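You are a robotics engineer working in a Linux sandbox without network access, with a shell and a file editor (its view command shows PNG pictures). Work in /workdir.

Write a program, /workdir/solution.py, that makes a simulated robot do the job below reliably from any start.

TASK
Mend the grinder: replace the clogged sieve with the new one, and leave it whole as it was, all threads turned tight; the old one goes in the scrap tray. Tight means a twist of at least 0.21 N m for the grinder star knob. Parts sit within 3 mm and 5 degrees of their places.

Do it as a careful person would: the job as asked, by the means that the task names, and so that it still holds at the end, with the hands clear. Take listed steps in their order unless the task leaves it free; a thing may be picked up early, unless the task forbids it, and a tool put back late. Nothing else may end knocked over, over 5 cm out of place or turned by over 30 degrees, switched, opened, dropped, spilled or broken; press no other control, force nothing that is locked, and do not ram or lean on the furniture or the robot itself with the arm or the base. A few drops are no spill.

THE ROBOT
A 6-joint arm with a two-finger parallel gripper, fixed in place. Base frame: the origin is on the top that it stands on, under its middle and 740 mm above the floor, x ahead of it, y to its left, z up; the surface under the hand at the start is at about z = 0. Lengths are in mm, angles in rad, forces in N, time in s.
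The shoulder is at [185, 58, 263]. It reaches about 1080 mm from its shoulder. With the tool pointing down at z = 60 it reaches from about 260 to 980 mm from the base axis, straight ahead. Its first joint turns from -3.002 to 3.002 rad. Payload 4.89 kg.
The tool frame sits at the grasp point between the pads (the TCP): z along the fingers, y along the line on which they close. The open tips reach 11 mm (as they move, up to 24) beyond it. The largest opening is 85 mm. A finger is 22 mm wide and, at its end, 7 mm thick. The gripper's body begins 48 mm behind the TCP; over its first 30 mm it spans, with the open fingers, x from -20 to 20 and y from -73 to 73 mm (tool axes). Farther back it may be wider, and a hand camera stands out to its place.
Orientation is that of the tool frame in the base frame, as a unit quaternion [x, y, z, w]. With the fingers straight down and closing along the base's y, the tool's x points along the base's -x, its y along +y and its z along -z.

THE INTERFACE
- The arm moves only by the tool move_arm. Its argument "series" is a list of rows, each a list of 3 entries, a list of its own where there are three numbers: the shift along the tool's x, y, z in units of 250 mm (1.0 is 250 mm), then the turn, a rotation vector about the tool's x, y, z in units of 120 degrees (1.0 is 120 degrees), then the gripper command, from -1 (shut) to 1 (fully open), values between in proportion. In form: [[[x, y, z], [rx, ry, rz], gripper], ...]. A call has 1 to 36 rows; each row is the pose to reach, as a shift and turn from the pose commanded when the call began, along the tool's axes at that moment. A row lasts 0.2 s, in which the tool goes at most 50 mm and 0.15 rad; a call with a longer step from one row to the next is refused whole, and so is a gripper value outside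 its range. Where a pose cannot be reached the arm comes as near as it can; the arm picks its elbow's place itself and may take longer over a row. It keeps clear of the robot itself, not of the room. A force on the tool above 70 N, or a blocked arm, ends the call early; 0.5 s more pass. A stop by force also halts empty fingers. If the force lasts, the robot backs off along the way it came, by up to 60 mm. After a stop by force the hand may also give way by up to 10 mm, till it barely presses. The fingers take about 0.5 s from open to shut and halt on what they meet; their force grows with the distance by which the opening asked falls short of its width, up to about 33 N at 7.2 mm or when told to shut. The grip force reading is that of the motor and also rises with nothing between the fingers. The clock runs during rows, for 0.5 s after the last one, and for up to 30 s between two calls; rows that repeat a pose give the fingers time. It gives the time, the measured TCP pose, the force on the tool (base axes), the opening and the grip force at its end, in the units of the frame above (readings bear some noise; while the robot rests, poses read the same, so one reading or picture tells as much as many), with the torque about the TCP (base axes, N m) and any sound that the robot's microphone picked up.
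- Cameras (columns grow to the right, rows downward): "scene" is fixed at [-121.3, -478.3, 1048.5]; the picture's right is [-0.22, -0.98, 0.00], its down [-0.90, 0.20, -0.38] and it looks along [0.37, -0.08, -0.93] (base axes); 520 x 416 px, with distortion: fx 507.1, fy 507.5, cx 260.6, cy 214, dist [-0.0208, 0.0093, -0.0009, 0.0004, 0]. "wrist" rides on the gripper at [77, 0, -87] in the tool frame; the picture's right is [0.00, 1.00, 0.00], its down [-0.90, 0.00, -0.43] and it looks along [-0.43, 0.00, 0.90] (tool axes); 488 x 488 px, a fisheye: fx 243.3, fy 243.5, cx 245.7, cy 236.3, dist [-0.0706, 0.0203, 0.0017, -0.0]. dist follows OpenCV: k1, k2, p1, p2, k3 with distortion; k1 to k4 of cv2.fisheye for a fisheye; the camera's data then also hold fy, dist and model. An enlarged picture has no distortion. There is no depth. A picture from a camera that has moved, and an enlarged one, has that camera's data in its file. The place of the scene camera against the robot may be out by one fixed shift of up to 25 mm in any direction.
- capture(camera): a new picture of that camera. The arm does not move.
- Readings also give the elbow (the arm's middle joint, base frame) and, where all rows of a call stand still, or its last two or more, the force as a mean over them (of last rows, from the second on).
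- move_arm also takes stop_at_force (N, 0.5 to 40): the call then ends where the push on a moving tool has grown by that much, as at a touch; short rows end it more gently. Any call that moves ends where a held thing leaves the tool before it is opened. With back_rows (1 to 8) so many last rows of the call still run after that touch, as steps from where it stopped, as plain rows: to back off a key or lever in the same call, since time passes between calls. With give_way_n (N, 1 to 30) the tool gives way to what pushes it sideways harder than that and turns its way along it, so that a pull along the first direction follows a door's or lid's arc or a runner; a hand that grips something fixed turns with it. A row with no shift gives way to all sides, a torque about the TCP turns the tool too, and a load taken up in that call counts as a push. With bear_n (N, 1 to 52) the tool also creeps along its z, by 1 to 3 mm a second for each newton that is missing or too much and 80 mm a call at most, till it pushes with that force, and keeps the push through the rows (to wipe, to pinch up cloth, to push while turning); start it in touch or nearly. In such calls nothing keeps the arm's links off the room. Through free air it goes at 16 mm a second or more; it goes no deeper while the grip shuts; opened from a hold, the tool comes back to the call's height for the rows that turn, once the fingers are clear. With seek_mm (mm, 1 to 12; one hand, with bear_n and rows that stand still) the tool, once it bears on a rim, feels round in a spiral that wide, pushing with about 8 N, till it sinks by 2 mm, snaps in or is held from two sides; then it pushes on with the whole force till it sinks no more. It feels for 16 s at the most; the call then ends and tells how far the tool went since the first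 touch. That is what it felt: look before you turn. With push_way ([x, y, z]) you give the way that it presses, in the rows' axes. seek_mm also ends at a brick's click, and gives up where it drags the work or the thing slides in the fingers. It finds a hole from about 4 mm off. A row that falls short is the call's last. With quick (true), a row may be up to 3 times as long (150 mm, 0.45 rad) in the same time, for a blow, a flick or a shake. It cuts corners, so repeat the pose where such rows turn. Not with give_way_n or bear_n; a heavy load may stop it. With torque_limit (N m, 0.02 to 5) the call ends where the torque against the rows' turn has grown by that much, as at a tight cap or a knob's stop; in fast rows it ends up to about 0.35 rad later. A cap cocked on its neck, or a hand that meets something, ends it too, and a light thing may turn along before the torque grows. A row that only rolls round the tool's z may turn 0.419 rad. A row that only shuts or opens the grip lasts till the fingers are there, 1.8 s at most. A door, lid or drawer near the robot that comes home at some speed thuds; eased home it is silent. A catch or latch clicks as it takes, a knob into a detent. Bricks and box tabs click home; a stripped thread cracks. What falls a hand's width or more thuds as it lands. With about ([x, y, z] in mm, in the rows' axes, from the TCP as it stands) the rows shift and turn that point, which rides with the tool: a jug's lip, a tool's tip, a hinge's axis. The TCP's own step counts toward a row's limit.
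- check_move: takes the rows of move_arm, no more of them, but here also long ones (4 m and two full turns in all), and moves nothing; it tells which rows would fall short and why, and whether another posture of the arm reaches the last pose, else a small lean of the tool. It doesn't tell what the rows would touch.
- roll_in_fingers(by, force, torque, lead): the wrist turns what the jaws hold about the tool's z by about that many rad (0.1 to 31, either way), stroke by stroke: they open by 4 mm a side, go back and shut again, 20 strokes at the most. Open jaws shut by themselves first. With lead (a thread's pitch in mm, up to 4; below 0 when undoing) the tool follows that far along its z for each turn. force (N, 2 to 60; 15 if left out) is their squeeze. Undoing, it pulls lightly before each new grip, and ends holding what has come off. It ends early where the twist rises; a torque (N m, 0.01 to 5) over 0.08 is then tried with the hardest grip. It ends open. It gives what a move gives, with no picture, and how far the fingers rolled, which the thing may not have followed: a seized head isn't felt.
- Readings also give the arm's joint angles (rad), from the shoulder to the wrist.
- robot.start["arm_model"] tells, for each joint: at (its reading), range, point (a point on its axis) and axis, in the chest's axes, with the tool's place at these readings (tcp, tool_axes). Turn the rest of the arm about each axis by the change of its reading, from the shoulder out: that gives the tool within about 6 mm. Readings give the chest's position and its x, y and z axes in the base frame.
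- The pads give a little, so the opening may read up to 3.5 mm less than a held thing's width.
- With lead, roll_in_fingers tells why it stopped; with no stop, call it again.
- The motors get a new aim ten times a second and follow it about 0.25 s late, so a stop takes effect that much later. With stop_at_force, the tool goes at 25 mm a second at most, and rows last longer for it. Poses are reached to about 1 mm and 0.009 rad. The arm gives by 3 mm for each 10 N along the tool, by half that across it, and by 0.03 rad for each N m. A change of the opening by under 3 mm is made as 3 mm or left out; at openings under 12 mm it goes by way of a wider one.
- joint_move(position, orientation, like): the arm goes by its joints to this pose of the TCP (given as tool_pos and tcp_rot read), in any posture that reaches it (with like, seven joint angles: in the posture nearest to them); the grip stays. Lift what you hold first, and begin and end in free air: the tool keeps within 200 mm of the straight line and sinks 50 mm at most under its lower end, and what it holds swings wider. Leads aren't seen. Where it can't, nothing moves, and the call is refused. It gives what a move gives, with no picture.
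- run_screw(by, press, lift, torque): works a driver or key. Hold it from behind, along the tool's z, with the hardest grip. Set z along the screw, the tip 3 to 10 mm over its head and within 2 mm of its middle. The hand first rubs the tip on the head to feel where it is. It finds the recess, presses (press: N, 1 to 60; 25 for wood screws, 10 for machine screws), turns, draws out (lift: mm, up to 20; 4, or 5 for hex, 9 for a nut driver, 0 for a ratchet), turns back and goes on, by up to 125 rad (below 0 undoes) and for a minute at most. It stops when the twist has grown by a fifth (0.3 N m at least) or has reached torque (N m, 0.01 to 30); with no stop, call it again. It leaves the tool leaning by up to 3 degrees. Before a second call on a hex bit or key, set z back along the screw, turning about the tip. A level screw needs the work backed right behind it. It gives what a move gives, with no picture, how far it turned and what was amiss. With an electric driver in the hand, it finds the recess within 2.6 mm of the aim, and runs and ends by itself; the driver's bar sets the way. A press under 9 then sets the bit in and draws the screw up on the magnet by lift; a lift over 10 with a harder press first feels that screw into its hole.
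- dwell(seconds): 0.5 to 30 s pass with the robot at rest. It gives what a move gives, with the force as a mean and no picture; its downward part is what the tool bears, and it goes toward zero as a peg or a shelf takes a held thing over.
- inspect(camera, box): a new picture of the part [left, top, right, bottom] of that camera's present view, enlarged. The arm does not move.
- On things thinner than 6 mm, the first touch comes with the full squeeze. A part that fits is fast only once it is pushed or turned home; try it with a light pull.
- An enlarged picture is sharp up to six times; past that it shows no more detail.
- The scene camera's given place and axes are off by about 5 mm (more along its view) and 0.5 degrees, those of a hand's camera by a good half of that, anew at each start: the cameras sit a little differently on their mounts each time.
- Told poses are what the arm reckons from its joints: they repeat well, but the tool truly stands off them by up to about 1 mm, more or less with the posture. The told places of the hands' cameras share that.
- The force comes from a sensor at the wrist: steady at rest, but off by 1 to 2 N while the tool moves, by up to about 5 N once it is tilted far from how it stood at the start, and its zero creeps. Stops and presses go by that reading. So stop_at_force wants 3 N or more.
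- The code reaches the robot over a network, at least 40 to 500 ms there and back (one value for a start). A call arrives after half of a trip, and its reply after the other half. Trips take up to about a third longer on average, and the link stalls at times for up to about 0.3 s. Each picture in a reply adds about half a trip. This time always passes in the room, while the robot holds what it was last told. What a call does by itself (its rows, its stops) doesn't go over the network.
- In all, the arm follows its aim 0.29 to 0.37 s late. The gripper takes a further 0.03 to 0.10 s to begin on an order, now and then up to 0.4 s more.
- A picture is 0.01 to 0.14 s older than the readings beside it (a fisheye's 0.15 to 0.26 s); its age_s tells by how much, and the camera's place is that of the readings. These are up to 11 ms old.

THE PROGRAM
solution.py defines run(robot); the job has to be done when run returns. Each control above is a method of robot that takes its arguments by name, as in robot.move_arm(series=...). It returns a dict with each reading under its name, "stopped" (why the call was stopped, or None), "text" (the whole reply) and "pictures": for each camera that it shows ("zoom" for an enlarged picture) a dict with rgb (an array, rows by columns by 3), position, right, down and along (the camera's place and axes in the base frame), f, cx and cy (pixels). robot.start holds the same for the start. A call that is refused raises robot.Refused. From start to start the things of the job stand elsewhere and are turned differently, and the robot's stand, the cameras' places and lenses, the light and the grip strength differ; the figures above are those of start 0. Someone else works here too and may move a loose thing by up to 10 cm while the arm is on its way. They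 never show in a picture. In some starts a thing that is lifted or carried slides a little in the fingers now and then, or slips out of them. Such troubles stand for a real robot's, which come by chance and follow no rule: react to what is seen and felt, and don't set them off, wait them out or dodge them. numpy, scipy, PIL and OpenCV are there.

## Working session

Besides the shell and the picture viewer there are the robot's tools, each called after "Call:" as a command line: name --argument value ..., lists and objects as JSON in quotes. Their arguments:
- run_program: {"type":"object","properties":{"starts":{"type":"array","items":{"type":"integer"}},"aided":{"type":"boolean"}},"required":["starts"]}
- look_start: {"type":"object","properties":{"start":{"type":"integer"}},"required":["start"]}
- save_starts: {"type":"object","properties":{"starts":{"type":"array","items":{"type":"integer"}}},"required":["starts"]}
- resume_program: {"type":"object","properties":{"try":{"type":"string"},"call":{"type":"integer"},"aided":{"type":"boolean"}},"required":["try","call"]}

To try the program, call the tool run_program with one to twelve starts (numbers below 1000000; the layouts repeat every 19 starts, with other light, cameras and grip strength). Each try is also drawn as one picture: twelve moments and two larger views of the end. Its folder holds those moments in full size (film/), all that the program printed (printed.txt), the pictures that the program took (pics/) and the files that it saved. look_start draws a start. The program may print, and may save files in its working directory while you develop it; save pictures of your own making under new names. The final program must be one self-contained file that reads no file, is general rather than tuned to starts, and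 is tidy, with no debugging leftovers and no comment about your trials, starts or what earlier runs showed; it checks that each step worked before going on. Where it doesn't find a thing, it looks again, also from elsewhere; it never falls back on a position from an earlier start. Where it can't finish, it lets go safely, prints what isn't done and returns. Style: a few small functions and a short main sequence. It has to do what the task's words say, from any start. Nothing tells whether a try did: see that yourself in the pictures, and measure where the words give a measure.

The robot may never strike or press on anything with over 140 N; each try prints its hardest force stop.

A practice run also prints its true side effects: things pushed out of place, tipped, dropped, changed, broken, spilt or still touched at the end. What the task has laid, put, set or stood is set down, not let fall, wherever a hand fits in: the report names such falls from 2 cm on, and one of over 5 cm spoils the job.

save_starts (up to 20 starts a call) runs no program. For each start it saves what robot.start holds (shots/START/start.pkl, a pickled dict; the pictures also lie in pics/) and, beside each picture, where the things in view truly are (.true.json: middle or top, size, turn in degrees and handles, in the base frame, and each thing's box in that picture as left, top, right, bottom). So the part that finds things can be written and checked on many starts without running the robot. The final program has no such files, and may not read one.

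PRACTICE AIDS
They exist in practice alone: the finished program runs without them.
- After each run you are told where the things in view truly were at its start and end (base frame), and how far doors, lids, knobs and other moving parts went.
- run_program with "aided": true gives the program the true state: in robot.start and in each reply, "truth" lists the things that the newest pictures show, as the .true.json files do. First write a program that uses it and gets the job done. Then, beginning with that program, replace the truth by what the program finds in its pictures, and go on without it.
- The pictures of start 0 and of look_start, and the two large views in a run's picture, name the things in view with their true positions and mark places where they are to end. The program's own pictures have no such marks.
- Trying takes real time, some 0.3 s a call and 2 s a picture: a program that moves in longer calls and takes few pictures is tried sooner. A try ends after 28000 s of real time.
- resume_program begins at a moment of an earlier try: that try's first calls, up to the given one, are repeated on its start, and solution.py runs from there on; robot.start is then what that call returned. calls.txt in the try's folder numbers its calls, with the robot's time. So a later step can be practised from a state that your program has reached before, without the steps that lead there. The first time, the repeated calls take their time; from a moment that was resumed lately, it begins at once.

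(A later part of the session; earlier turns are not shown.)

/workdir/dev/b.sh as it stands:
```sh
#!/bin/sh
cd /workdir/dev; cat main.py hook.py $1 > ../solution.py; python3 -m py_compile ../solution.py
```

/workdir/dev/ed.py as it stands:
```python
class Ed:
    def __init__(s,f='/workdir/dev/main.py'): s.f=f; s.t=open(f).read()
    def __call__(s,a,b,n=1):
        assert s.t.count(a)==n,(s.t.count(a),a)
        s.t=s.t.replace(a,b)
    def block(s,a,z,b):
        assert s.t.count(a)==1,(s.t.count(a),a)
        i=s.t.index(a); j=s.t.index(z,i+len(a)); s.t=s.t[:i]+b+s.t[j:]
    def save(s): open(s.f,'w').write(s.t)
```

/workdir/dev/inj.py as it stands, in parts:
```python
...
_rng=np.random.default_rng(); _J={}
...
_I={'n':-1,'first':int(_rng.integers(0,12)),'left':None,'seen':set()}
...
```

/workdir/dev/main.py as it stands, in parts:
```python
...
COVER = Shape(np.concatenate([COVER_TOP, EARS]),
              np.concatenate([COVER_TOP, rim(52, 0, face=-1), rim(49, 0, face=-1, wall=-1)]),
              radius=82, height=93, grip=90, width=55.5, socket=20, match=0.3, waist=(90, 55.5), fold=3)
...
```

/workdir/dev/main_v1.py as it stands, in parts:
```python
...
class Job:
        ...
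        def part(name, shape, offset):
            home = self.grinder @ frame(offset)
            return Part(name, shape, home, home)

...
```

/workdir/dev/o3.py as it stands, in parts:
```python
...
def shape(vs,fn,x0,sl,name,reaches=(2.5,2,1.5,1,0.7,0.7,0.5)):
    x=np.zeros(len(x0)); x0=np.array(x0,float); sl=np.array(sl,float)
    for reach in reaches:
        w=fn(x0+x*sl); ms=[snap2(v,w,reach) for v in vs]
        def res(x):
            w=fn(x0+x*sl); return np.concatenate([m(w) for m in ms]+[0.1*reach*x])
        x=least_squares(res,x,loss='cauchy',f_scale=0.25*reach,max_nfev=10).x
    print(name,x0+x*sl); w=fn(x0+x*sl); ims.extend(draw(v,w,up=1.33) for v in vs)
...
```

```bash
cd /workdir/runs; grep -A32 "> tighten" 023_start11/log.txt | cut -c1-170 | head -75; grep -c . 023_start11/calls.txt; cat 023_start11/calls.txt | awk '{print $4}' | sort | uniq -c
```

```text
 1816.2  > tighten  star knob 1@<167.1 -498.4 96.5 y-87.7 l0.0>
 1816.2   > grasp  star knob 1@<167.1 -498.4 96.5 y-87.7 l0.0> 124
 1820.2    #822 move {'stop_at_force': 8} p[167.8, -497.7, 169.4] F[0.8, 0.5, 0.5] T0.01 w37.1  
 1821.7    settle 1 miss [0.4, -0.0, -0.2]
 1824.6    #824 move {'stop_at_force': 6} p[166.6, -498.8, 124.3] F[0.7, 0.3, 0.7] T0.02 w37.1  
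 1828.7    settle 3 miss [0.4, -0.0, -0.2]
 1839.9   #828 move {'torque_limit': 0.3} p[167.1, -498.1, 124.1] F[2.4, 0.9, 0.7] T0.00 w31.0  
 1851.3   #829 move {'torque_limit': 0.3} p[167.2, -498.4, 123.8] F[1.2, 0.5, 0.3] T0.02 w30.2  
 1862.6   #830 move {'torque_limit': 0.3} p[167.2, -498.3, 124.3] F[0.8, 1.1, 3.6] T0.03 w29.9  
 1874.2   #831 move {'torque_limit': 0.3} p[167.2, -498.4, 124.3] F[1.7, 0.7, 0.7] T0.01 w29.5  
 1885.8   #832 move {'torque_limit': 0.3} p[167.2, -498.8, 124.4] F[2.3, -4.5, 0.3] T-0.02 w29.9  
 1897.4   #833 move {'torque_limit': 0.3} p[167.2, -498.7, 124.1] F[-0.7, -3.1, -0.1] T0.05 w29.9  
 1908.8   #834 move {'torque_limit': 0.3} p[167.3, -498.6, 124.3] F[1.1, -3.0, 0.2] T0.04 w30.2  
 1920.2   #835 move {'torque_limit': 0.3} p[167.1, -498.4, 124.2] F[1.8, 0.8, 0.0] T0.02 w31.0  
 1931.7   #836 move {'torque_limit': 0.3} p[167.1, -498.3, 124.4] F[1.1, 0.8, 3.5] T0.03 w31.0  
 1943.1   #837 move {'torque_limit': 0.3} p[167.2, -498.7, 124.0] F[1.2, -2.3, 0.6] T0.02 w31.0  
 1954.5   #838 move {'torque_limit': 0.3} p[167.1, -498.8, 123.9] F[1.7, -3.4, 0.1] T0.03 w31.0  
 1966.3   #839 move {'torque_limit': 0.3} p[166.8, -498.4, 124.4] F[0.0, 1.5, 1.0] T-0.19 w30.2 stopped in row 35: the torque grew by the amount asked; the  
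 1966.3   > wring  2.49 1.69
 1967.8    #840 move  p[166.8, -498.4, 124.4] F[0.9, 0.6, 0.0] T-0.01 w37.1  
 1971.4    #842 move  p[166.7, -499.1, 124.2] F[-1.0, -2.4, 0.0] T-0.05 w31.0  
 1972.7   = wring  -> True
 1972.7   > release  star knob 1@<167.2 -498.5 90.0 y-90.1 l0.0> 7
 1974.3    #844 move  p[166.6, -499.1, 124.2] F[0.9, 0.9, 0.1] T0.02 w36.4  
 1976.7    #845 move {'stop_at_force': 10} p[166.6, -498.3, 154.1] F[1.2, 0.7, 0.4] T-0.02 w36.4  
 1976.7  > confirm  star knob 1@<167.2 -498.5 90.0 y-90.1 l0.0>
 1976.7   > examine  star knob 1@<167.2 -498.5 90.0 y-90.1 l0.0>
 1981.7    view 120 truth [('ar knob', [168.0, -499.0, 100.0], 8.0, 0), (' throat', [203.0, -561.0, 124.0], -68.0, 0)]
 1981.7    = search [v120] -> [[0.90 <167.2 -498.5 90.0 y-120.1 l0.0>]] (0s)
 1981.7    = refine [v120] -> [0.92 <167.1 -498.6 90.6 y-118.4 l0.0>] (0s)
 1981.7   = examine  -> True
 1983.8 #851 dwel {'seconds': 0.5} p[167.2, -499.1, 179.6] F[0.8, 1.0, 0.1] T-0.02 w36.4  
 1983.8 STATE 851 step 12 fasten star knob 2
--
 2204.9  > tighten  star knob 2@<272.4 -559.6 97.0 y-91.6 l0.0>
 2204.9   > grasp  star knob 2@<272.4 -559.6 97.0 y-91.6 l0.0> 124
 2208.9    #972 move {'stop_at_force': 8} p[272.3, -560.0, 169.3] F[1.1, 1.0, 0.1] T-0.01 w36.7  
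 2208.9    settle 0 miss [0.1, 0.4, -0.3]
 2211.9    #973 move {'stop_at_force': 6} p[272.7, -559.6, 123.9] F[1.3, 0.7, 0.7] T0.00 w36.7  
 2211.9    settle 0 miss [-0.3, -0.0, 0.1]
 2223.3   #974 move {'torque_limit': 0.3} p[272.3, -560.4, 124.7] F[1.3, -2.7, -0.2] T0.01 w31.0  
 2234.7   #975 move {'torque_limit': 0.3} p[272.7, -560.6, 124.3] F[3.4, -4.6, 0.6] T0.01 w31.0  
 2246.5   #976 move {'torque_limit': 0.3} p[272.8, -560.6, 124.2] F[2.3, -4.1, 0.2] T0.02 w31.0  
 2258.7   #977 move {'torque_limit': 0.3} p[272.6, -560.6, 124.2] F[3.3, -4.7, 0.4] T0.01 w31.0  
 2270.8   #978 move {'torque_limit': 0.3} p[272.6, -560.5, 124.7] F[3.9, -3.7, 0.3] T-0.02 w30.2  
 2282.8   #979 move {'torque_limit': 0.3} p[272.5, -560.5, 124.3] F[0.7, -2.4, 0.8] T0.01 w29.9  
 2294.2   #980 move {'torque_limit': 0.3} p[272.6, -560.6, 124.2] F[3.5, -4.1, 0.7] T-0.01 w29.5  
 2305.9   #981 move {'torque_limit': 0.3} p[272.7, -560.6, 124.2] F[2.6, -5.4, 0.3] T0.02 w29.5  
 2318.2   #982 move {'torque_limit': 0.3} p[272.7, -560.6, 124.6] F[3.5, -4.5, -0.2] T-0.04 w29.9  
 2330.0   #983 move {'torque_limit': 0.3} p[272.6, -560.5, 124.5] F[3.3, -5.1, 0.2] T0.02 w30.2  
 2341.8   #984 move {'torque_limit': 0.3} p[272.4, -560.5, 124.5] F[0.4, -3.7, 0.4] T0.01 w30.2  
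 2353.5   #985 move {'torque_limit': 0.3} p[272.4, -560.4, 124.8] F[2.1, -0.8, 0.6] T-0.23 w29.5 stopped in row 36: the torque grew by the amount asked; the  
 2353.5   > wring  0.40 -0.40
 2355.1    #986 move  p[272.3, -560.4, 124.8] F[1.4, 0.7, 0.4] T0.00 w36.4  
 2359.1    #988 move  p[272.4, -560.3, 124.8] F[2.1, -1.2, 0.6] T0.03 w30.2  
 2366.1   = wring  -> True
 2366.1   > release  star knob 2@<272.3 -559.7 90.0 y-90.1 l0.0> 7
 2367.6    #994 move  p[272.7, -560.2, 124.6] F[1.2, 0.5, 0.5] T0.00 w36.4  
 2370.0    #995 move {'stop_at_force': 10} p[272.7, -560.4, 155.1] F[1.4, 0.5, 0.5] T-0.01 w36.4  
 2370.0  > confirm  star knob 2@<272.3 -559.7 90.0 y-90.1 l0.0>
 2370.0   > examine  star knob 2@<272.3 -559.7 90.0 y-90.1 l0.0>
 2374.8    view 140 truth [('ar knob', [273.0, -560.0, 100.0], 9.0, 0), ('r cover', [218.0, -561.0, 128.0], -90.0, 0)]
 2374.8    = search [v140] -> [[0.74 <272.3 -559.7 90.0 y-120.1 l0.0>]] (0s)
 2374.8    = refine [v140] -> [0.88 <272.5 -559.9 91.1 y-116.9 l0.0>] (0s)
 2374.8   = examine  -> True
 2376.9 #1001 dwel {'seconds': 0.5} p[271.9, -559.9, 179.4] F[0.8, 0.4, 0.4] T0.00 w36.4  
 2376.9 STATE 1001 step 13 fasten star knob 3
1309
    113 capture
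    115 check_move
     18 dwell
     81 inspect
    982 move_arm
```

```bash
cd /workdir/dev; python3 - <<'E'
from ed import Ed
e=Ed('/workdir/dev/inj.py')
e("'first':int(_rng.integers(0,12))","'first':int(_rng.choice([0,0,3,4,9]))")
e("        if _I['n']>=_I['first']:","        if _I['n']>=_I['first'] and (part.shape is not COVER or _rng.random()<0.3):")
e("_I['left']=_rng.uniform(8,d+part.home[2,3]+2*part.shape.socket+50)","_I['left']=_rng.uniform(8,d+part.home[2,3]+2*part.shape.socket+20)")
e.save()
E
./b.sh inj.py
```

```text
(no output)
```

Call:
run_program --starts '[0,2,5,7,8,11,14,17,3,4,9,16]' --aided true

```text
start 0: the program ran to its end; ended at 1314 s after 769 calls; force stops 0; side effects: none; picture: runs/024_start0/film.png
truly, at the start (base frame, mm): new sieve middle [400.0, -652.0, 17.0], turned 114.0 degrees; feed throat middle [253.0, -610.0, 124.0], turned -90.0 degrees; grinder cover middle [268.0, -610.0, 128.0], turned -90.0 degrees; grinder star knob middle [323.0, -610.0, 101.0], turned -90.0 degrees; grinder star knob middle [218.0, -549.0, 101.0], turned -90.0 degrees; grinder star knob middle [218.0, -671.0, 101.0], turned -90.0 degrees; scrap tray top [248.0, -870.0, 4.0], turned -90.0 degrees; leaflet middle [474.0, -296.0, 133.0], turned -97.0 degrees
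truly, at the end (base frame, mm): new sieve middle [400.0, -652.0, 17.0], turned 114.0 degrees; feed throat middle [103.0, -710.0, 14.0], turned -24.0 degrees; grinder cover middle [68.0, -610.0, 46.0], turned -89.0 degrees; grinder star knob middle [452.0, -600.0, 11.0], turned -148.0 degrees; grinder star knob middle [203.0, -470.0, 11.0], turned -11.0 degrees; grinder star knob middle [202.0, -750.0, 11.0], turned 26.0 degrees; clogged sieve middle [250.0, -834.0, 36.0], turned -53.0 degrees; scrap tray top [248.0, -875.0, 4.0], turned -90.0 degrees; scrap tray middle [248.0, -875.0, 14.0], turned -90.0 degrees
DROP feed throat at [-78, 17, 96] -> [([-68, 16, 96], 0)]
DROP clogged sieve at [138, -2, 75] -> [([159, 2, 17], 0)]
DROP clogged sieve at [256, -6, 68] -> [([223, -4, 36], 47)]
1240 #767 righting_place there is no room to stand the clogged sieve up
Stopped because there is no room to stand the clogged sieve up. Not done: scrap the clogged sieve; fit the new sieve; fit the feed throat; fit the cover; fasten the star knob 1; fasten the star knob 2; fasten the star knob 3
end 1313.5 calls 769 real 589

start 2: the program ran to its end; ended at 3843 s after 1786 calls; force stops 0; side effects: none; picture: runs/024_start2/film.png
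truly, at the start (base frame, mm): new sieve middle [481.0, 88.0, 17.0], turned -158.0 degrees; feed throat middle [610.0, 153.0, 124.0], turned 0.0 degrees; grinder cover middle [610.0, 168.0, 128.0], turned 0.0 degrees; grinder star knob middle [610.0, 223.0, 101.0], turned 0.0 degrees; grinder star knob middle [549.0, 118.0, 101.0], turned 0.0 degrees; grinder star knob middle [671.0, 118.0, 101.0], turned 0.0 degrees; scrap tray top [870.0, 148.0, 4.0], turned 0.0 degrees; leaflet middle [353.0, 369.0, 133.0], turned -1.0 degrees
truly, at the end (base frame, mm): feed throat middle [610.0, 153.0, 124.0], turned -18.0 degrees; grinder cover middle [610.0, 168.0, 128.0], turned 0.0 degrees; grinder star knob middle [610.0, 223.0, 100.0], turned 95.0 degrees; grinder star knob middle [549.0, 118.0, 100.0], turned -72.0 degrees; grinder star knob middle [721.0, 64.0, 13.0], turned 38.0 degrees; clogged sieve middle [872.0, 148.0, 21.0], turned 61.0 degrees; scrap tray top [870.0, 148.0, 4.0], turned 0.0 degrees; leaflet middle [368.0, 420.0, 133.0], turned -11.0 degrees
DROP feed throat at [33, -50, 130] -> [([2, -2, 128], 21)]
DROP clogged sieve at [199, -4, 75] -> [([147, -4, 17], 0)]
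DROP clogged sieve at [261, -6, 36] -> [([263, -6, 21], 0)]
DROP new sieve at [-76, -13, 122] -> [([-168, 7, 17], 180)]
DROP feed throat at [122, 154, 14] -> [([151, 190, 14], 0)]
DROP cover at [-1, -123, 96] -> [([-20, -166, 46], 0)]
DROP star knob 1 at [-87, -50, 104] -> [([-224, 78, 13], 52)]
DROP star knob 2 at [25, 105, 103] -> [([118, 143, 11], 0)]
DROP star knob 3 at [123, -47, 84] -> [([111, -90, 13], 46)]
3400 #1583 tip the star knob 3 is not in the fingers
3501 #1632 tip the fingers met something above the star knob 3
3608 #1683 tip the fingers met something above the star knob 3
3729 #1733 tip the fingers met something above the star knob 3
3831 #1784 tip the fingers met something above the star knob 3
Stopped because the fingers met something above the star knob 3. Not done: fasten the star knob 3
end 3842.7 calls 1786 real 1775

start 5: the program ran to its end; ended at 1412 s after 622 calls; force stops 0; side effects: none; picture: runs/024_start5/film.png
truly, at the start (base frame, mm): new sieve middle [292.0, -298.0, 17.0], turned -119.0 degrees; feed throat middle [253.0, -610.0, 124.0], turned -90.0 degrees; grinder cover middle [268.0, -610.0, 128.0], turned -90.0 degrees; grinder star knob middle [323.0, -610.0, 101.0], turned -90.0 degrees; grinder star knob middle [218.0, -549.0, 101.0], turned -90.0 degrees; grinder star knob middle [218.0, -671.0, 101.0], turned -90.0 degrees; scrap tray top [248.0, -870.0, 4.0], turned -90.0 degrees; leaflet middle [513.0, -439.0, 133.0], turned -90.0 degrees
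truly, at the end (base frame, mm): new sieve middle [292.0, -298.0, 17.0], turned -119.0 degrees; feed throat middle [110.0, -611.0, 14.0], turned -54.0 degrees; grinder cover middle [-51.0, -779.0, 46.0], turned -90.0 degrees; grinder star knob middle [393.0, -718.0, 11.0], turned -148.0 degrees; grinder star knob middle [203.0, -470.0, 11.0], turned -85.0 degrees; grinder star knob middle [203.0, -750.0, 11.0], turned -21.0 degrees; clogged sieve middle [232.0, -782.0, 17.0], turned 96.0 degrees; scrap tray top [247.0, -873.0, 4.0], turned -89.0 degrees; scrap tray middle [247.0, -873.0, 14.0], turned -89.0 degrees
DROP feed throat at [0, -151, -1] -> [([0, -151, 14], 0)]
DROP clogged sieve at [137, -3, 150] -> [([169, -10, 17], 180)]
DROP clogged sieve at [169, -9, 162] -> [([172, -22, 17], 180)]
1219 #529 grasp the fingers met something above the clogged sieve
1282 #561 grasp the fingers met something above the clogged sieve
1340 #589 grasp the fingers met something above the clogged sieve
1400 #620 grasp the fingers met something above the clogged sieve
Stopped because the fingers met something above the clogged sieve. Not done: scrap the clogged sieve; fit the new sieve; fit the feed throat; fit the cover; fasten the star knob 1; fasten the star knob 2; fasten the star knob 3
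end 1412.3 calls 622 real 569

start 7: the program ran to its end; ended at 1210 s after 795 calls; force stops 0; side effects: none; picture: runs/024_start7/film.png
truly, at the start (base frame, mm): new sieve middle [385.0, -624.0, 17.0], turned 53.0 degrees; feed throat middle [203.0, -560.0, 124.0], turned -90.0 degrees; grinder cover middle [218.0, -560.0, 128.0], turned -90.0 degrees; grinder star knob middle [273.0, -560.0, 101.0], turned -90.0 degrees; grinder star knob middle [168.0, -499.0, 101.0], turned -90.0 degrees; grinder star knob middle [168.0, -621.0, 101.0], turned -90.0 degrees; scrap tray top [198.0, -820.0, 4.0], turned -90.0 degrees
truly, at the end (base frame, mm): new sieve middle [385.0, -624.0, 17.0], turned 53.0 degrees; feed throat middle [203.0, -560.0, 124.0], turned -90.0 degrees; grinder cover middle [15.0, -505.0, 34.0], turned 173.0 degrees; grinder star knob middle [332.0, -678.0, 11.0], turned 19.0 degrees; grinder star knob middle [153.0, -419.0, 11.0], turned -10.0 degrees; grinder star knob middle [154.0, -699.0, 11.0], turned 90.0 degrees; clogged sieve middle [203.0, -560.0, 99.0], turned -90.0 degrees; scrap tray top [198.0, -820.0, 4.0], turned -90.0 degrees; scrap tray middle [198.0, -820.0, 14.0], turned -90.0 degrees
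DROP cover at [40, -114, 117] -> [([-54, -189, 34], 116)]
856 #378 tip the cover is out of reach
931 #470 tip the cover is out of reach
1008 #589 tip the cover is out of reach
1094 #700 tip the cover is out of reach
1176 #793 tip the cover is out of reach
Stopped because the cover is out of reach. Not done: take off the cover; take off the feed throat; scrap the clogged sieve; fit the new sieve; fit the feed throat; fit the cover; fasten the star knob 1; fasten the star knob 2; fasten the star knob 3
end 1209.6 calls 795 real 743

start 8: the program ran to its end; ended at 3611 s after 2423 calls; force stops 1, the hardest at 70 N; side effects: none; picture: runs/024_start8/film.png
truly, at the start (base frame, mm): new sieve middle [279.0, -405.0, 17.0], turned 109.0 degrees; feed throat middle [253.0, -610.0, 124.0], turned -90.0 degrees; grinder cover middle [268.0, -610.0, 128.0], turned -90.0 degrees; grinder star knob middle [323.0, -610.0, 101.0], turned -90.0 degrees; grinder star knob middle [218.0, -549.0, 101.0], turned -90.0 degrees; grinder star knob middle [218.0, -671.0, 101.0], turned -90.0 degrees; scrap tray top [248.0, -870.0, 4.0], turned -90.0 degrees; leaflet middle [542.0, -397.0, 133.0], turned -89.0 degrees
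truly, at the end (base frame, mm): 
DROP star knob 1 at [-73, -37, 140] -> [([-62, -35, 107], 0)]
DROP star knob 2 at [21, 94, 169] -> [([92, 313, 13], 51)]
DROP star knob 3 at [124, -47, 83] -> [([218, -180, 15], 90)]
1999 #1061 carry stopped in row 9: the held thing left the tool; the commande
2224 #1371 tip the star knob 3 is not in the fingers
3022 #1947 tip the fingers met something above the star knob 3
3106 #1989 carry stopped in row 9: the held thing left the tool; the commande
3598 #2421 grip stopped in row 2: the force on the tool passed its limit at 
Stopped because stopped in row 2: the force on the tool passed its limit at 70 N (the readings are from after the stop); the commanded pose is now the measured one. Not done: take off the star knob 3; take off the cover; take off the feed throat; scrap the clogged sieve; fit the new sieve; fit the feed throat; fit the cover; fasten the star knob 1; fasten the star knob 2; fasten the star knob 3
end 3611.2 calls 2423 real 1739

start 11: the program ran to its end; ended at 1509 s after 773 calls; force stops 0; side effects: none; picture: runs/024_start11/film.png
truly, at the start (base frame, mm): new sieve middle [394.0, -642.0, 17.0], turned 118.0 degrees; grinder cover middle [218.0, -560.0, 128.0], turned -90.0 degrees; grinder star knob middle [273.0, -560.0, 101.0], turned -90.0 degrees; grinder star knob middle [168.0, -499.0, 101.0], turned -90.0 degrees; grinder star knob middle [168.0, -621.0, 101.0], turned -90.0 degrees; scrap tray top [198.0, -820.0, 4.0], turned -90.0 degrees; leaflet middle [430.0, -226.0, 133.0], turned -78.0 degrees
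truly, at the end (base frame, mm): new sieve middle [394.0, -642.0, 17.0], turned 118.0 degrees; feed throat middle [402.0, -778.0, 14.0], turned 177.0 degrees; grinder cover middle [7.0, -620.0, 46.0], turned -90.0 degrees; grinder star knob middle [373.0, -559.0, 11.0], turned 13.0 degrees; grinder star knob middle [152.0, -420.0, 11.0], turned 10.0 degrees; grinder star knob middle [153.0, -699.0, 11.0], turned 96.0 degrees; clogged sieve middle [203.0, -560.0, 99.0], turned -88.0 degrees; scrap tray top [198.0, -820.0, 4.0], turned -90.0 degrees; leaflet middle [430.0, -226.0, 133.0], turned -78.0 degrees
DROP feed throat at [-16, -60, 130] -> [([-1, -2, 128], 32)]
DROP clogged sieve at [59, 0, 122] -> [([1, 1, 99], 0)]
1411 #771 righting_place there is no room to stand the clogged sieve up
Stopped because there is no room to stand the clogged sieve up. Not done: scrap the clogged sieve; fit the new sieve; fit the feed throat; fit the cover; fasten the star knob 1; fasten the star knob 2; fasten the star knob 3
end 1508.3 calls 773 real 727

start 14: the program ran to its end; ended at 1646 s after 615 calls; force stops 0; side effects: none; picture: runs/024_start14/film.png
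truly, at the start (base frame, mm): new sieve middle [506.0, -494.0, 17.0], turned 96.0 degrees; feed throat middle [540.0, -252.0, 124.0], turned -45.0 degrees; grinder cover middle [550.0, -242.0, 128.0], turned -45.0 degrees; grinder star knob middle [589.0, -203.0, 101.0], turned -45.0 degrees; grinder star knob middle [472.0, -234.0, 101.0], turned -45.0 degrees; grinder star knob middle [558.0, -320.0, 101.0], turned -45.0 degrees; scrap tray top [720.0, -440.0, 4.0], turned -45.0 degrees; leaflet middle [512.0, 117.0, 133.0], turned -39.0 degrees
truly, at the end (base frame, mm): new sieve middle [506.0, -494.0, 17.0], turned 96.0 degrees; feed throat middle [540.0, -252.0, 124.0], turned -45.0 degrees; grinder cover middle [550.0, -242.0, 128.0], turned -45.0 degrees; grinder star knob middle [756.0, -196.0, 11.0], turned -36.0 degrees; grinder star knob middle [399.0, -193.0, 11.0], turned -11.0 degrees; grinder star knob middle [558.0, -320.0, 101.0], turned -45.0 degrees; scrap tray top [720.0, -440.0, 4.0], turned -45.0 degrees; scrap tray middle [720.0, -440.0, 14.0], turned -45.0 degrees; leaflet middle [512.0, 117.0, 133.0], turned -39.0 degrees
DROP star knob 1 at [-74, -40, 116] -> [([-61, -34, 107], 0)]
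DROP star knob 2 at [11, 109, 104] -> [([-7, 121, 11], 180)]
1284 #453 tip the fingers met something above the star knob 2
1372 #493 tip the fingers met something above the star knob 2
1459 #533 tip the fingers met something above the star knob 2
1546 #573 tip the fingers met something above the star knob 2
1633 #613 tip the fingers met something above the star knob 2
Stopped because the fingers met something above the star knob 2. Not done: take off the star knob 2; take off the star knob 3; take off the cover; take off the feed throat; scrap the clogged sieve; fit the new sieve; fit the feed throat; fit the cover; fasten the star knob 1; fasten the star knob 2; fasten the star knob 3
end 1646.1 calls 615 real 722

start 17: the program ran to its end; ended at 3016 s after 1173 calls; force stops 2, the hardest at 77 N; side effects: gm clogged was dropped, not set down; picture: runs/024_start17/film.png
truly, at the start (base frame, mm): new sieve middle [839.0, -120.0, 17.0], turned 130.0 degrees; feed throat middle [590.0, -253.0, 124.0], turned -180.0 degrees; grinder cover middle [590.0, -268.0, 128.0], turned -180.0 degrees; grinder star knob middle [590.0, -323.0, 101.0], turned -180.0 degrees; grinder star knob middle [651.0, -218.0, 101.0], turned -180.0 degrees; grinder star knob middle [529.0, -218.0, 101.0], turned -180.0 degrees; scrap tray top [330.0, -248.0, 4.0], turned -180.0 degrees
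truly, at the end (base frame, mm): new sieve middle [839.0, -120.0, 17.0], turned 130.0 degrees; feed throat middle [751.0, -302.0, 14.0], turned 153.0 degrees; grinder cover middle [589.0, -68.0, 46.0], turned -180.0 degrees; grinder star knob middle [590.0, -423.0, 11.0], turned 66.0 degrees; grinder star knob middle [749.0, -223.0, 11.0], turned 20.0 degrees; grinder star knob middle [450.0, -205.0, 11.0], turned -131.0 degrees; clogged sieve middle [456.0, -330.0, 29.0], turned 65.0 degrees; scrap tray top [329.0, -248.0, 4.0], turned -180.0 degrees; scrap tray middle [329.0, -248.0, 14.0], turned -180.0 degrees; leaflet middle [962.0, -419.0, 133.0], turned -162.0 degrees
DROP feed throat at [-116, 36, 96] -> [([-73, 23, 96], 0)]
DROP clogged sieve at [76, -2, 117] -> [([134, 78, 29], 90)]
1375 #526 carry stopped in row 3: the force on the tool passed its limit at 
1499 #581 tip the fingers met something above the clogged sieve
2246 #876 tip the fingers met something above the clogged sieve
2715 #1070 carry stopped in row 3: the force on the tool passed its limit at 
3006 #1171 tip the fingers met something above the clogged sieve
Stopped because the fingers met something above the clogged sieve. Not done: scrap the clogged sieve; fit the new sieve; fit the feed throat; fit the cover; fasten the star knob 1; fasten the star knob 2; fasten the star knob 3
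end 3015.8 calls 1173 real 1484

start 3: the program ran to its end; ended at 2358 s after 1066 calls; force stops 0; side effects: gm cover on the floor; picture: runs/024_start3/film.png
truly, at the start (base frame, mm): new sieve middle [256.0, -263.0, 17.0], turned 65.0 degrees; feed throat middle [203.0, -510.0, 124.0], turned -90.0 degrees; grinder cover middle [218.0, -510.0, 128.0], turned -90.0 degrees; grinder star knob middle [273.0, -510.0, 101.0], turned -90.0 degrees; grinder star knob middle [168.0, -449.0, 101.0], turned -90.0 degrees; grinder star knob middle [168.0, -571.0, 101.0], turned -90.0 degrees; scrap tray top [198.0, -770.0, 4.0], turned -90.0 degrees; leaflet middle [464.0, -193.0, 133.0], turned -81.0 degrees
truly, at the end (base frame, mm): new sieve middle [204.0, -510.0, 99.0], turned 114.0 degrees; feed throat middle [205.0, -510.0, 124.0], turned -172.0 degrees; grinder star knob middle [342.0, -559.0, 11.0], turned -53.0 degrees; grinder star knob middle [152.0, -371.0, 11.0], turned -57.0 degrees; grinder star knob middle [154.0, -650.0, 11.0], turned 1.0 degrees; clogged sieve middle [200.0, -759.0, 21.0], turned -90.0 degrees; scrap tray top [198.0, -770.0, 4.0], turned -90.0 degrees; scrap tray middle [198.0, -770.0, 14.0], turned -90.0 degrees
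DROP feed throat at [0, -136, 14] -> [([0, -131, 14], 0)]
DROP clogged sieve at [260, -5, 28] -> [([250, -3, 21], 0)]
DROP new sieve at [-155, 34, 39] -> [([-190, 45, 17], 0)]
DROP feed throat at [0, 0, 130] -> [([2, -44, 111], 66)]
DROP cover at [7, -14, 152] -> [([-295, -863, -694], 0)]
1647 #825 tip the fingers met something above the cover
2325 #1064 hunt the cover was not found
Stopped because the cover was not found. Not done: fit the cover; fasten the star knob 1; fasten the star knob 2; fasten the star knob 3
end 2357.6 calls 1066 real 1393

start 4: the program ran to its end; ended at 1502 s after 1289 calls; force stops 0; side effects: none; picture: runs/024_start4/film.png
truly, at the start (base frame, mm): new sieve middle [221.0, -400.0, 17.0], turned 174.0 degrees; grinder cover middle [268.0, -610.0, 128.0], turned -90.0 degrees; grinder star knob middle [323.0, -610.0, 101.0], turned -90.0 degrees; grinder star knob middle [218.0, -549.0, 101.0], turned -90.0 degrees; grinder star knob middle [218.0, -671.0, 101.0], turned -90.0 degrees; scrap tray top [248.0, -870.0, 4.0], turned -90.0 degrees; leaflet middle [535.0, -351.0, 133.0], turned -91.0 degrees
truly, at the end (base frame, mm): new sieve middle [221.0, -400.0, 17.0], turned 174.0 degrees; feed throat middle [253.0, -610.0, 124.0], turned -90.0 degrees; grinder cover middle [268.0, -610.0, 128.0], turned -90.0 degrees; grinder star knob middle [287.0, -210.0, 11.0], turned 9.0 degrees; grinder star knob middle [183.0, -470.0, 11.0], turned 98.0 degrees; grinder star knob middle [218.0, -671.0, 101.0], turned -90.0 degrees; scrap tray top [248.0, -870.0, 4.0], turned -90.0 degrees; leaflet middle [535.0, -351.0, 133.0], turned -91.0 degrees
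DROP star knob 1 at [-73, -41, 140] -> [([-61, -36, 107], 0)]
DROP star knob 2 at [18, 112, 151] -> [([-10, 115, 11], 180)]
1051 #484 tip the fingers met something above the star knob 2
1320 #934 carry stopped in row 10: the held thing left the tool; the command
1477 #1287 righting_place there is no room to stand the star knob 2 up
Stopped because there is no room to stand the star knob 2 up. Not done: take off the star knob 2; take off the star knob 3; take off the cover; take off the feed throat; scrap the clogged sieve; fit the new sieve; fit the feed throat; fit the cover; fasten the star knob 1; fasten the star knob 2; fasten the star knob 3
end 1502.3 calls 1289 real 895

start 9: the program ran to its end; ended at 2873 s after 1237 calls; force stops 0; side effects: none; picture: runs/024_start9/film.png
truly, at the start (base frame, mm): new sieve middle [441.0, -191.0, 17.0], turned 76.0 degrees; grinder cover middle [621.0, -242.0, 128.0], turned -45.0 degrees; grinder star knob middle [660.0, -203.0, 101.0], turned -45.0 degrees; grinder star knob middle [543.0, -234.0, 101.0], turned -45.0 degrees; grinder star knob middle [628.0, -320.0, 101.0], turned -45.0 degrees; scrap tray top [791.0, -440.0, 4.0], turned -45.0 degrees; leaflet middle [476.0, 104.0, 133.0], turned -45.0 degrees
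truly, at the end (base frame, mm): grinder cover middle [621.0, -242.0, 128.0], turned -45.0 degrees; grinder star knob middle [750.0, -203.0, 11.0], turned 36.0 degrees; grinder star knob middle [401.0, -236.0, 11.0], turned -100.0 degrees; grinder star knob middle [666.0, -393.0, 11.0], turned 92.0 degrees; clogged sieve middle [776.0, -424.0, 21.0], turned 138.0 degrees; scrap tray top [788.0, -437.0, 4.0], turned -44.0 degrees; leaflet middle [476.0, 107.0, 133.0], turned -45.0 degrees
DROP feed throat at [-6, 127, 38] -> [([-3, 127, 14], 0)]
DROP clogged sieve at [153, -3, 73] -> [([144, -13, 20], 175)]
DROP clogged sieve at [265, -6, 22] -> [([264, -7, 21], 180)]
DROP new sieve at [-94, -44, 115] -> [([-197, -55, 17], 180)]
DROP feed throat at [-1, 64, 123] -> [([1, 253, 14], 0)]
DROP star knob 1 at [-62, -110, 84] -> [([-118, -113, 11], 180)]
2443 #1031 tip the fingers met something above the star knob 1
2547 #1082 tip the fingers met something above the star knob 1
2652 #1133 tip the fingers met something above the star knob 1
2756 #1184 tip the fingers met something above the star knob 1
2859 #1235 tip the fingers met something above the star knob 1
Stopped because the fingers met something above the star knob 1. Not done: fasten the star knob 1; fasten the star knob 2; fasten the star knob 3
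end 2872.5 calls 1237 real 1256

start 16: the program ran to its end; ended at 2965 s after 1445 calls; force stops 0; side effects: none; picture: runs/024_start16/film.png
truly, at the start (base frame, mm): new sieve middle [398.0, -606.0, 17.0], turned 155.0 degrees; feed throat middle [203.0, -560.0, 124.0], turned -90.0 degrees; grinder cover middle [218.0, -560.0, 128.0], turned -90.0 degrees; grinder star knob middle [273.0, -560.0, 101.0], turned -90.0 degrees; grinder star knob middle [168.0, -499.0, 101.0], turned -90.0 degrees; grinder star knob middle [168.0, -621.0, 101.0], turned -90.0 degrees; scrap tray top [198.0, -820.0, 4.0], turned -90.0 degrees; leaflet middle [365.0, -243.0, 133.0], turned -75.0 degrees; scrap tray middle [198.0, -820.0, 14.0], turned -90.0 degrees
truly, at the end (base frame, mm): new sieve middle [581.0, 250.0, 29.0], turned -91.0 degrees; feed throat middle [51.0, -518.0, 14.0], turned -11.0 degrees; grinder cover middle [17.0, -619.0, 46.0], turned -90.0 degrees; grinder star knob middle [343.0, -658.0, 11.0], turned 26.0 degrees; grinder star knob middle [153.0, -421.0, 11.0], turned -19.0 degrees; grinder star knob middle [152.0, -698.0, 11.0], turned 64.0 degrees; clogged sieve middle [199.0, -810.0, 21.0], turned -90.0 degrees; scrap tray top [198.0, -820.0, 4.0], turned -90.0 degrees; scrap tray middle [198.0, -820.0, 14.0], turned -90.0 degrees
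DROP feed throat at [-20, -75, 130] -> [([-5, -25, 130], 0)]
DROP clogged sieve at [260, -7, 73] -> [([251, -4, 21], 0)]
DROP new sieve at [18, 75, 122] -> [([-809, 380, 29], 90)]
1762 #850 tip the fingers met something above the new sieve
2950 #1443 hunt the new sieve was not found
Stopped because the new sieve was not found. Not done: fit the new sieve; fit the feed throat; fit the cover; fasten the star knob 1; fasten the star knob 2; fasten the star knob 3
end 2964.8 calls 1445 real 1721
```

```bash
cd /workdir/runs; f(){ echo "== $1"; grep -B$3 -A$4 -m1 "$2" 024_start$1/log.txt | grep -v "truth\|= search\|= refine\|check \|> toppled\|> righting" | cut -c1-170; }; f 14 "! tip" 14 0; f 4 "! tip" 14 0; f 9 "! tip" 14 0; f 2 "! tip" 16 0; f 5 "! grasp" 12 0; f 17 "! carry Mishap: stopped" 20 0
```

```text
== 14
 1257.8      = spot_lying [v64 v65 v66] -> [0.85 <755.6 -196.6 21.7 y162.0 l0.2>] (7s)
 1257.8     = scrutinize  -> True
 1257.8   > tip  star knob 2@<755.6 -196.6 21.7 y162.0 l0.2>
 1257.8    = toppled_grip  -> [<756.8 -188.7 21.0 y81.6 l150.2> 30]
 1257.8    = righting_place  -> [[758.828, -193.153, 0.0] 1.74]
 1278.9    #451 move  p[761.5, -159.4, 73.4] F[1.0, 0.5, 0.5] T0.05 w44.3  
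 1281.1    #452 move {'stop_at_force': 8} p[761.3, -159.3, 73.2] F[0.0, 0.3, 0.3] T0.06 w44.3  
 1284.7    #453 move {'stop_at_force': 6} p[757.3, -186.8, 24.3] F[1.3, 0.2, 1.5] T-0.04 w44.3 stopped in row 3: the force on the tool changed by as much a 
 1284.7   ! tip Mishap: the fingers met something above the star knob 2
== 4
 1027.8      = spot_lying [v67 v68 v69] -> [0.83 <464.3 -752.1 21.1 y-138.4 l1.0>] (8s)
 1027.8     = scrutinize  -> True
 1027.8   > tip  star knob 2@<464.3 -752.1 21.1 y-138.4 l1.0>
 1027.8    = toppled_grip  -> [<471.4 -748.9 20.5 y25.8 l150.2> 30]
 1027.8    = righting_place  -> [[463.512, -750.207, 0.0] 0.51]
 1046.7    #482 move  p[497.8, -736.0, 72.3] F[-0.7, -0.5, 0.0] T-0.02 w44.8  
 1048.3    #483 move {'stop_at_force': 8} p[497.9, -736.0, 72.4] F[-1.5, 0.8, -2.4] T0.03 w44.8  
 1051.6    #484 move {'stop_at_force': 6} p[472.4, -748.9, 23.8] F[-1.3, 1.1, -1.2] T0.06 w44.8 stopped in row 3: the force on the tool changed by as much a 
 1051.6   ! tip Mishap: the fingers met something above the star knob 2
== 9
 2386.1      > scrutinize  star knob 1@<402.4 -244.8 2.0 y100.4 l0.0> [404.176, -237.118, 10.5]
 2417.9       = spot_lying [v160 v161 v162] -> [0.85 <401.6 -235.7 20.7 y170.0 l0.3>] (6s)
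 2417.9      = scrutinize  -> True
 2417.9    > tip  star knob 1@<401.6 -235.7 20.7 y170.0 l0.3>
 2417.9     = toppled_grip  -> [<405.1 -228.5 20.1 y64.0 l150.2> 30]
 2417.9     = righting_place  -> [[401.176, -232.118, 0.0] 1.71]
 2438.0     #1029 move  p[418.3, -201.2, 72.1] F[0.1, -0.5, -0.7] T0.03 w43.6  
 2440.1     #1030 move {'stop_at_force': 8} p[418.6, -201.8, 72.9] F[0.2, -1.7, -2.6] T-0.06 w43.6  
 2443.9     #1031 move {'stop_at_force': 6} p[406.1, -226.0, 24.7] F[-0.1, -1.9, -0.9] T-0.05 w43.6 stopped in row 3: the force on the tool changed by as much a 
 2443.9    ! tip Mishap: the fingers met something above the star knob 1
== 2
 3369.0      = spot_lying [v248 v249] -> [0.70 <297.2 269.9 5.1 y-16.5 l80.7>] (5s)
 3369.0     = scrutinize  -> True
 3369.0   > stand_up  star knob 3@<297.2 269.9 5.1 y-16.5 l80.7>
 3369.0    > tip  star knob 3@<297.2 269.9 5.1 y-16.5 l80.7>
 3369.0     = toppled_grip  -> [<300.7 283.7 23.5 y-104.4 l0.0> 30]
 3369.0     = righting_place  -> [[319.487, 133.428, 0.0] 2.19]
 3382.5     #1578 move {'stop_at_force': 8} p[301.0, 284.1, 330.3] F[0.6, -1.7, 0.5] T-0.01 w84.8  
 3387.3     #1579 move {'stop_at_force': 8} p[300.8, 284.4, 235.5] F[0.3, -0.9, 1.2] T-0.01 w84.8  
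 3388.7     #1580 move  p[300.9, 284.4, 235.4] F[0.0, -0.9, 0.7] T-0.01 w44.8  
 3395.8     #1581 move {'stop_at_force': 8} p[300.5, 284.3, 84.3] F[0.3, -1.0, 1.1] T-0.01 w44.8  
 3399.2     #1582 move {'stop_at_force': 6} p[300.4, 284.1, 24.0] F[0.2, -0.6, 0.6] T-0.01 w44.8  
 3399.2     > grip  star knob 3@<297.2 269.9 5.1 y-16.5 l80.7>
 3400.8      #1583 move  p[300.3, 284.1, 24.2] F[0.5, -1.5, 1.0] T-0.01 w0.0  
 3400.8    ! tip Mishap: the star knob 3 is not in the fingers
== 5
 1203.6     = examine  -> True
 1203.6    = scrutinize  -> True
 1203.6  > stand_up  clogged sieve@<234.3 -781.8 -0.2 y-90.1 l0.0>
 1203.6  > pick  clogged sieve@<234.3 -781.8 -0.2 y-90.1 l0.0>
 1203.6   > grasp  clogged sieve@<234.3 -781.8 -0.2 y-90.1 l0.0> 34.83
 1205.5    #525 move  p[233.7, -781.1, 266.9] F[-0.6, 1.3, 0.2] T0.02 w74.4  
 1214.2    #526 move {'stop_at_force': 8} p[233.9, -780.8, 80.1] F[-0.8, 1.0, -0.4] T0.03 w74.4  
 1216.7    settle 2 miss [0.0, 0.4, -0.3]
 1219.5    #529 move {'stop_at_force': 6} p[235.1, -782.2, 42.3] F[-0.7, 1.0, 1.0] T0.05 w74.4 stopped in row 3: the force on the tool changed by as much a 
 1219.5   ! grasp Mishap: the fingers met something above the clogged sieve
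== 17
 1293.9    > scrutinize  clogged sieve@<514.2 -250.0 87.5 y179.9 l0.0> [595.83, -240.246, 127.0]
 1336.1     = spot_lying [v75 v76 v77] -> [0.60 <589.1 -254.0 97.7 y173.8 l10.4>] (14s)
 1336.1    = scrutinize  -> True
 1336.1  > stand_up  clogged sieve@<589.4 -247.8 64.3 y173.8 l10.4>
 1336.1   > tip  clogged sieve@<589.4 -247.8 64.3 y173.8 l10.4>
 1336.1    = toppled_grip  -> [<589.1 -254.2 98.7 y90.1 l10.4> 57.50]
 1336.1    = righting_place  -> [[369.83, -442.246, 0.0] 2.88]
 1363.2    #520 move  p[588.4, -265.8, 158.1] F[0.2, 0.0, -0.2] T0.01 w72.0  
 1364.9    #521 move {'stop_at_force': 8} p[588.6, -265.4, 157.9] F[0.8, 0.5, -0.1] T0.04 w72.0  
 1368.6    #522 move {'stop_at_force': 6} p[589.1, -254.7, 99.7] F[0.5, -0.5, 1.7] T0.07 w72.0  
 1368.6    > grip  clogged sieve@<589.4 -247.8 64.3 y173.8 l10.4>
 1372.6    #524 move {'stop_at_force': 20} p[589.8, -254.9, 100.7] F[3.1, -1.0, -2.1] T0.08 w68.0 stopped in row 1: the force on the tool changed by as much a 
 1374.3    #525 move {'stop_at_force': 20} p[589.8, -252.3, 100.7] F[1.9, 7.5, -1.6] T-0.06 w68.0  
 1374.3    > carry  clogged sieve@<589.4 -247.8 64.3 y173.8 l10.4> <369.7 -442.2 65.1 y165.1 l0.0> 54
 1375.8     #526 move  p[589.9, -252.5, 101.3] F[-0.6, 1.1, -2.2] T-0.17 w68.0 stopped in row 3: the force on the tool passed its limit at  
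 1375.8    ! carry Mishap: stopped in row 3: the force on the tool passed its limit at 70 N (the readings are from after the stop); the commanded pose is now the measured
```

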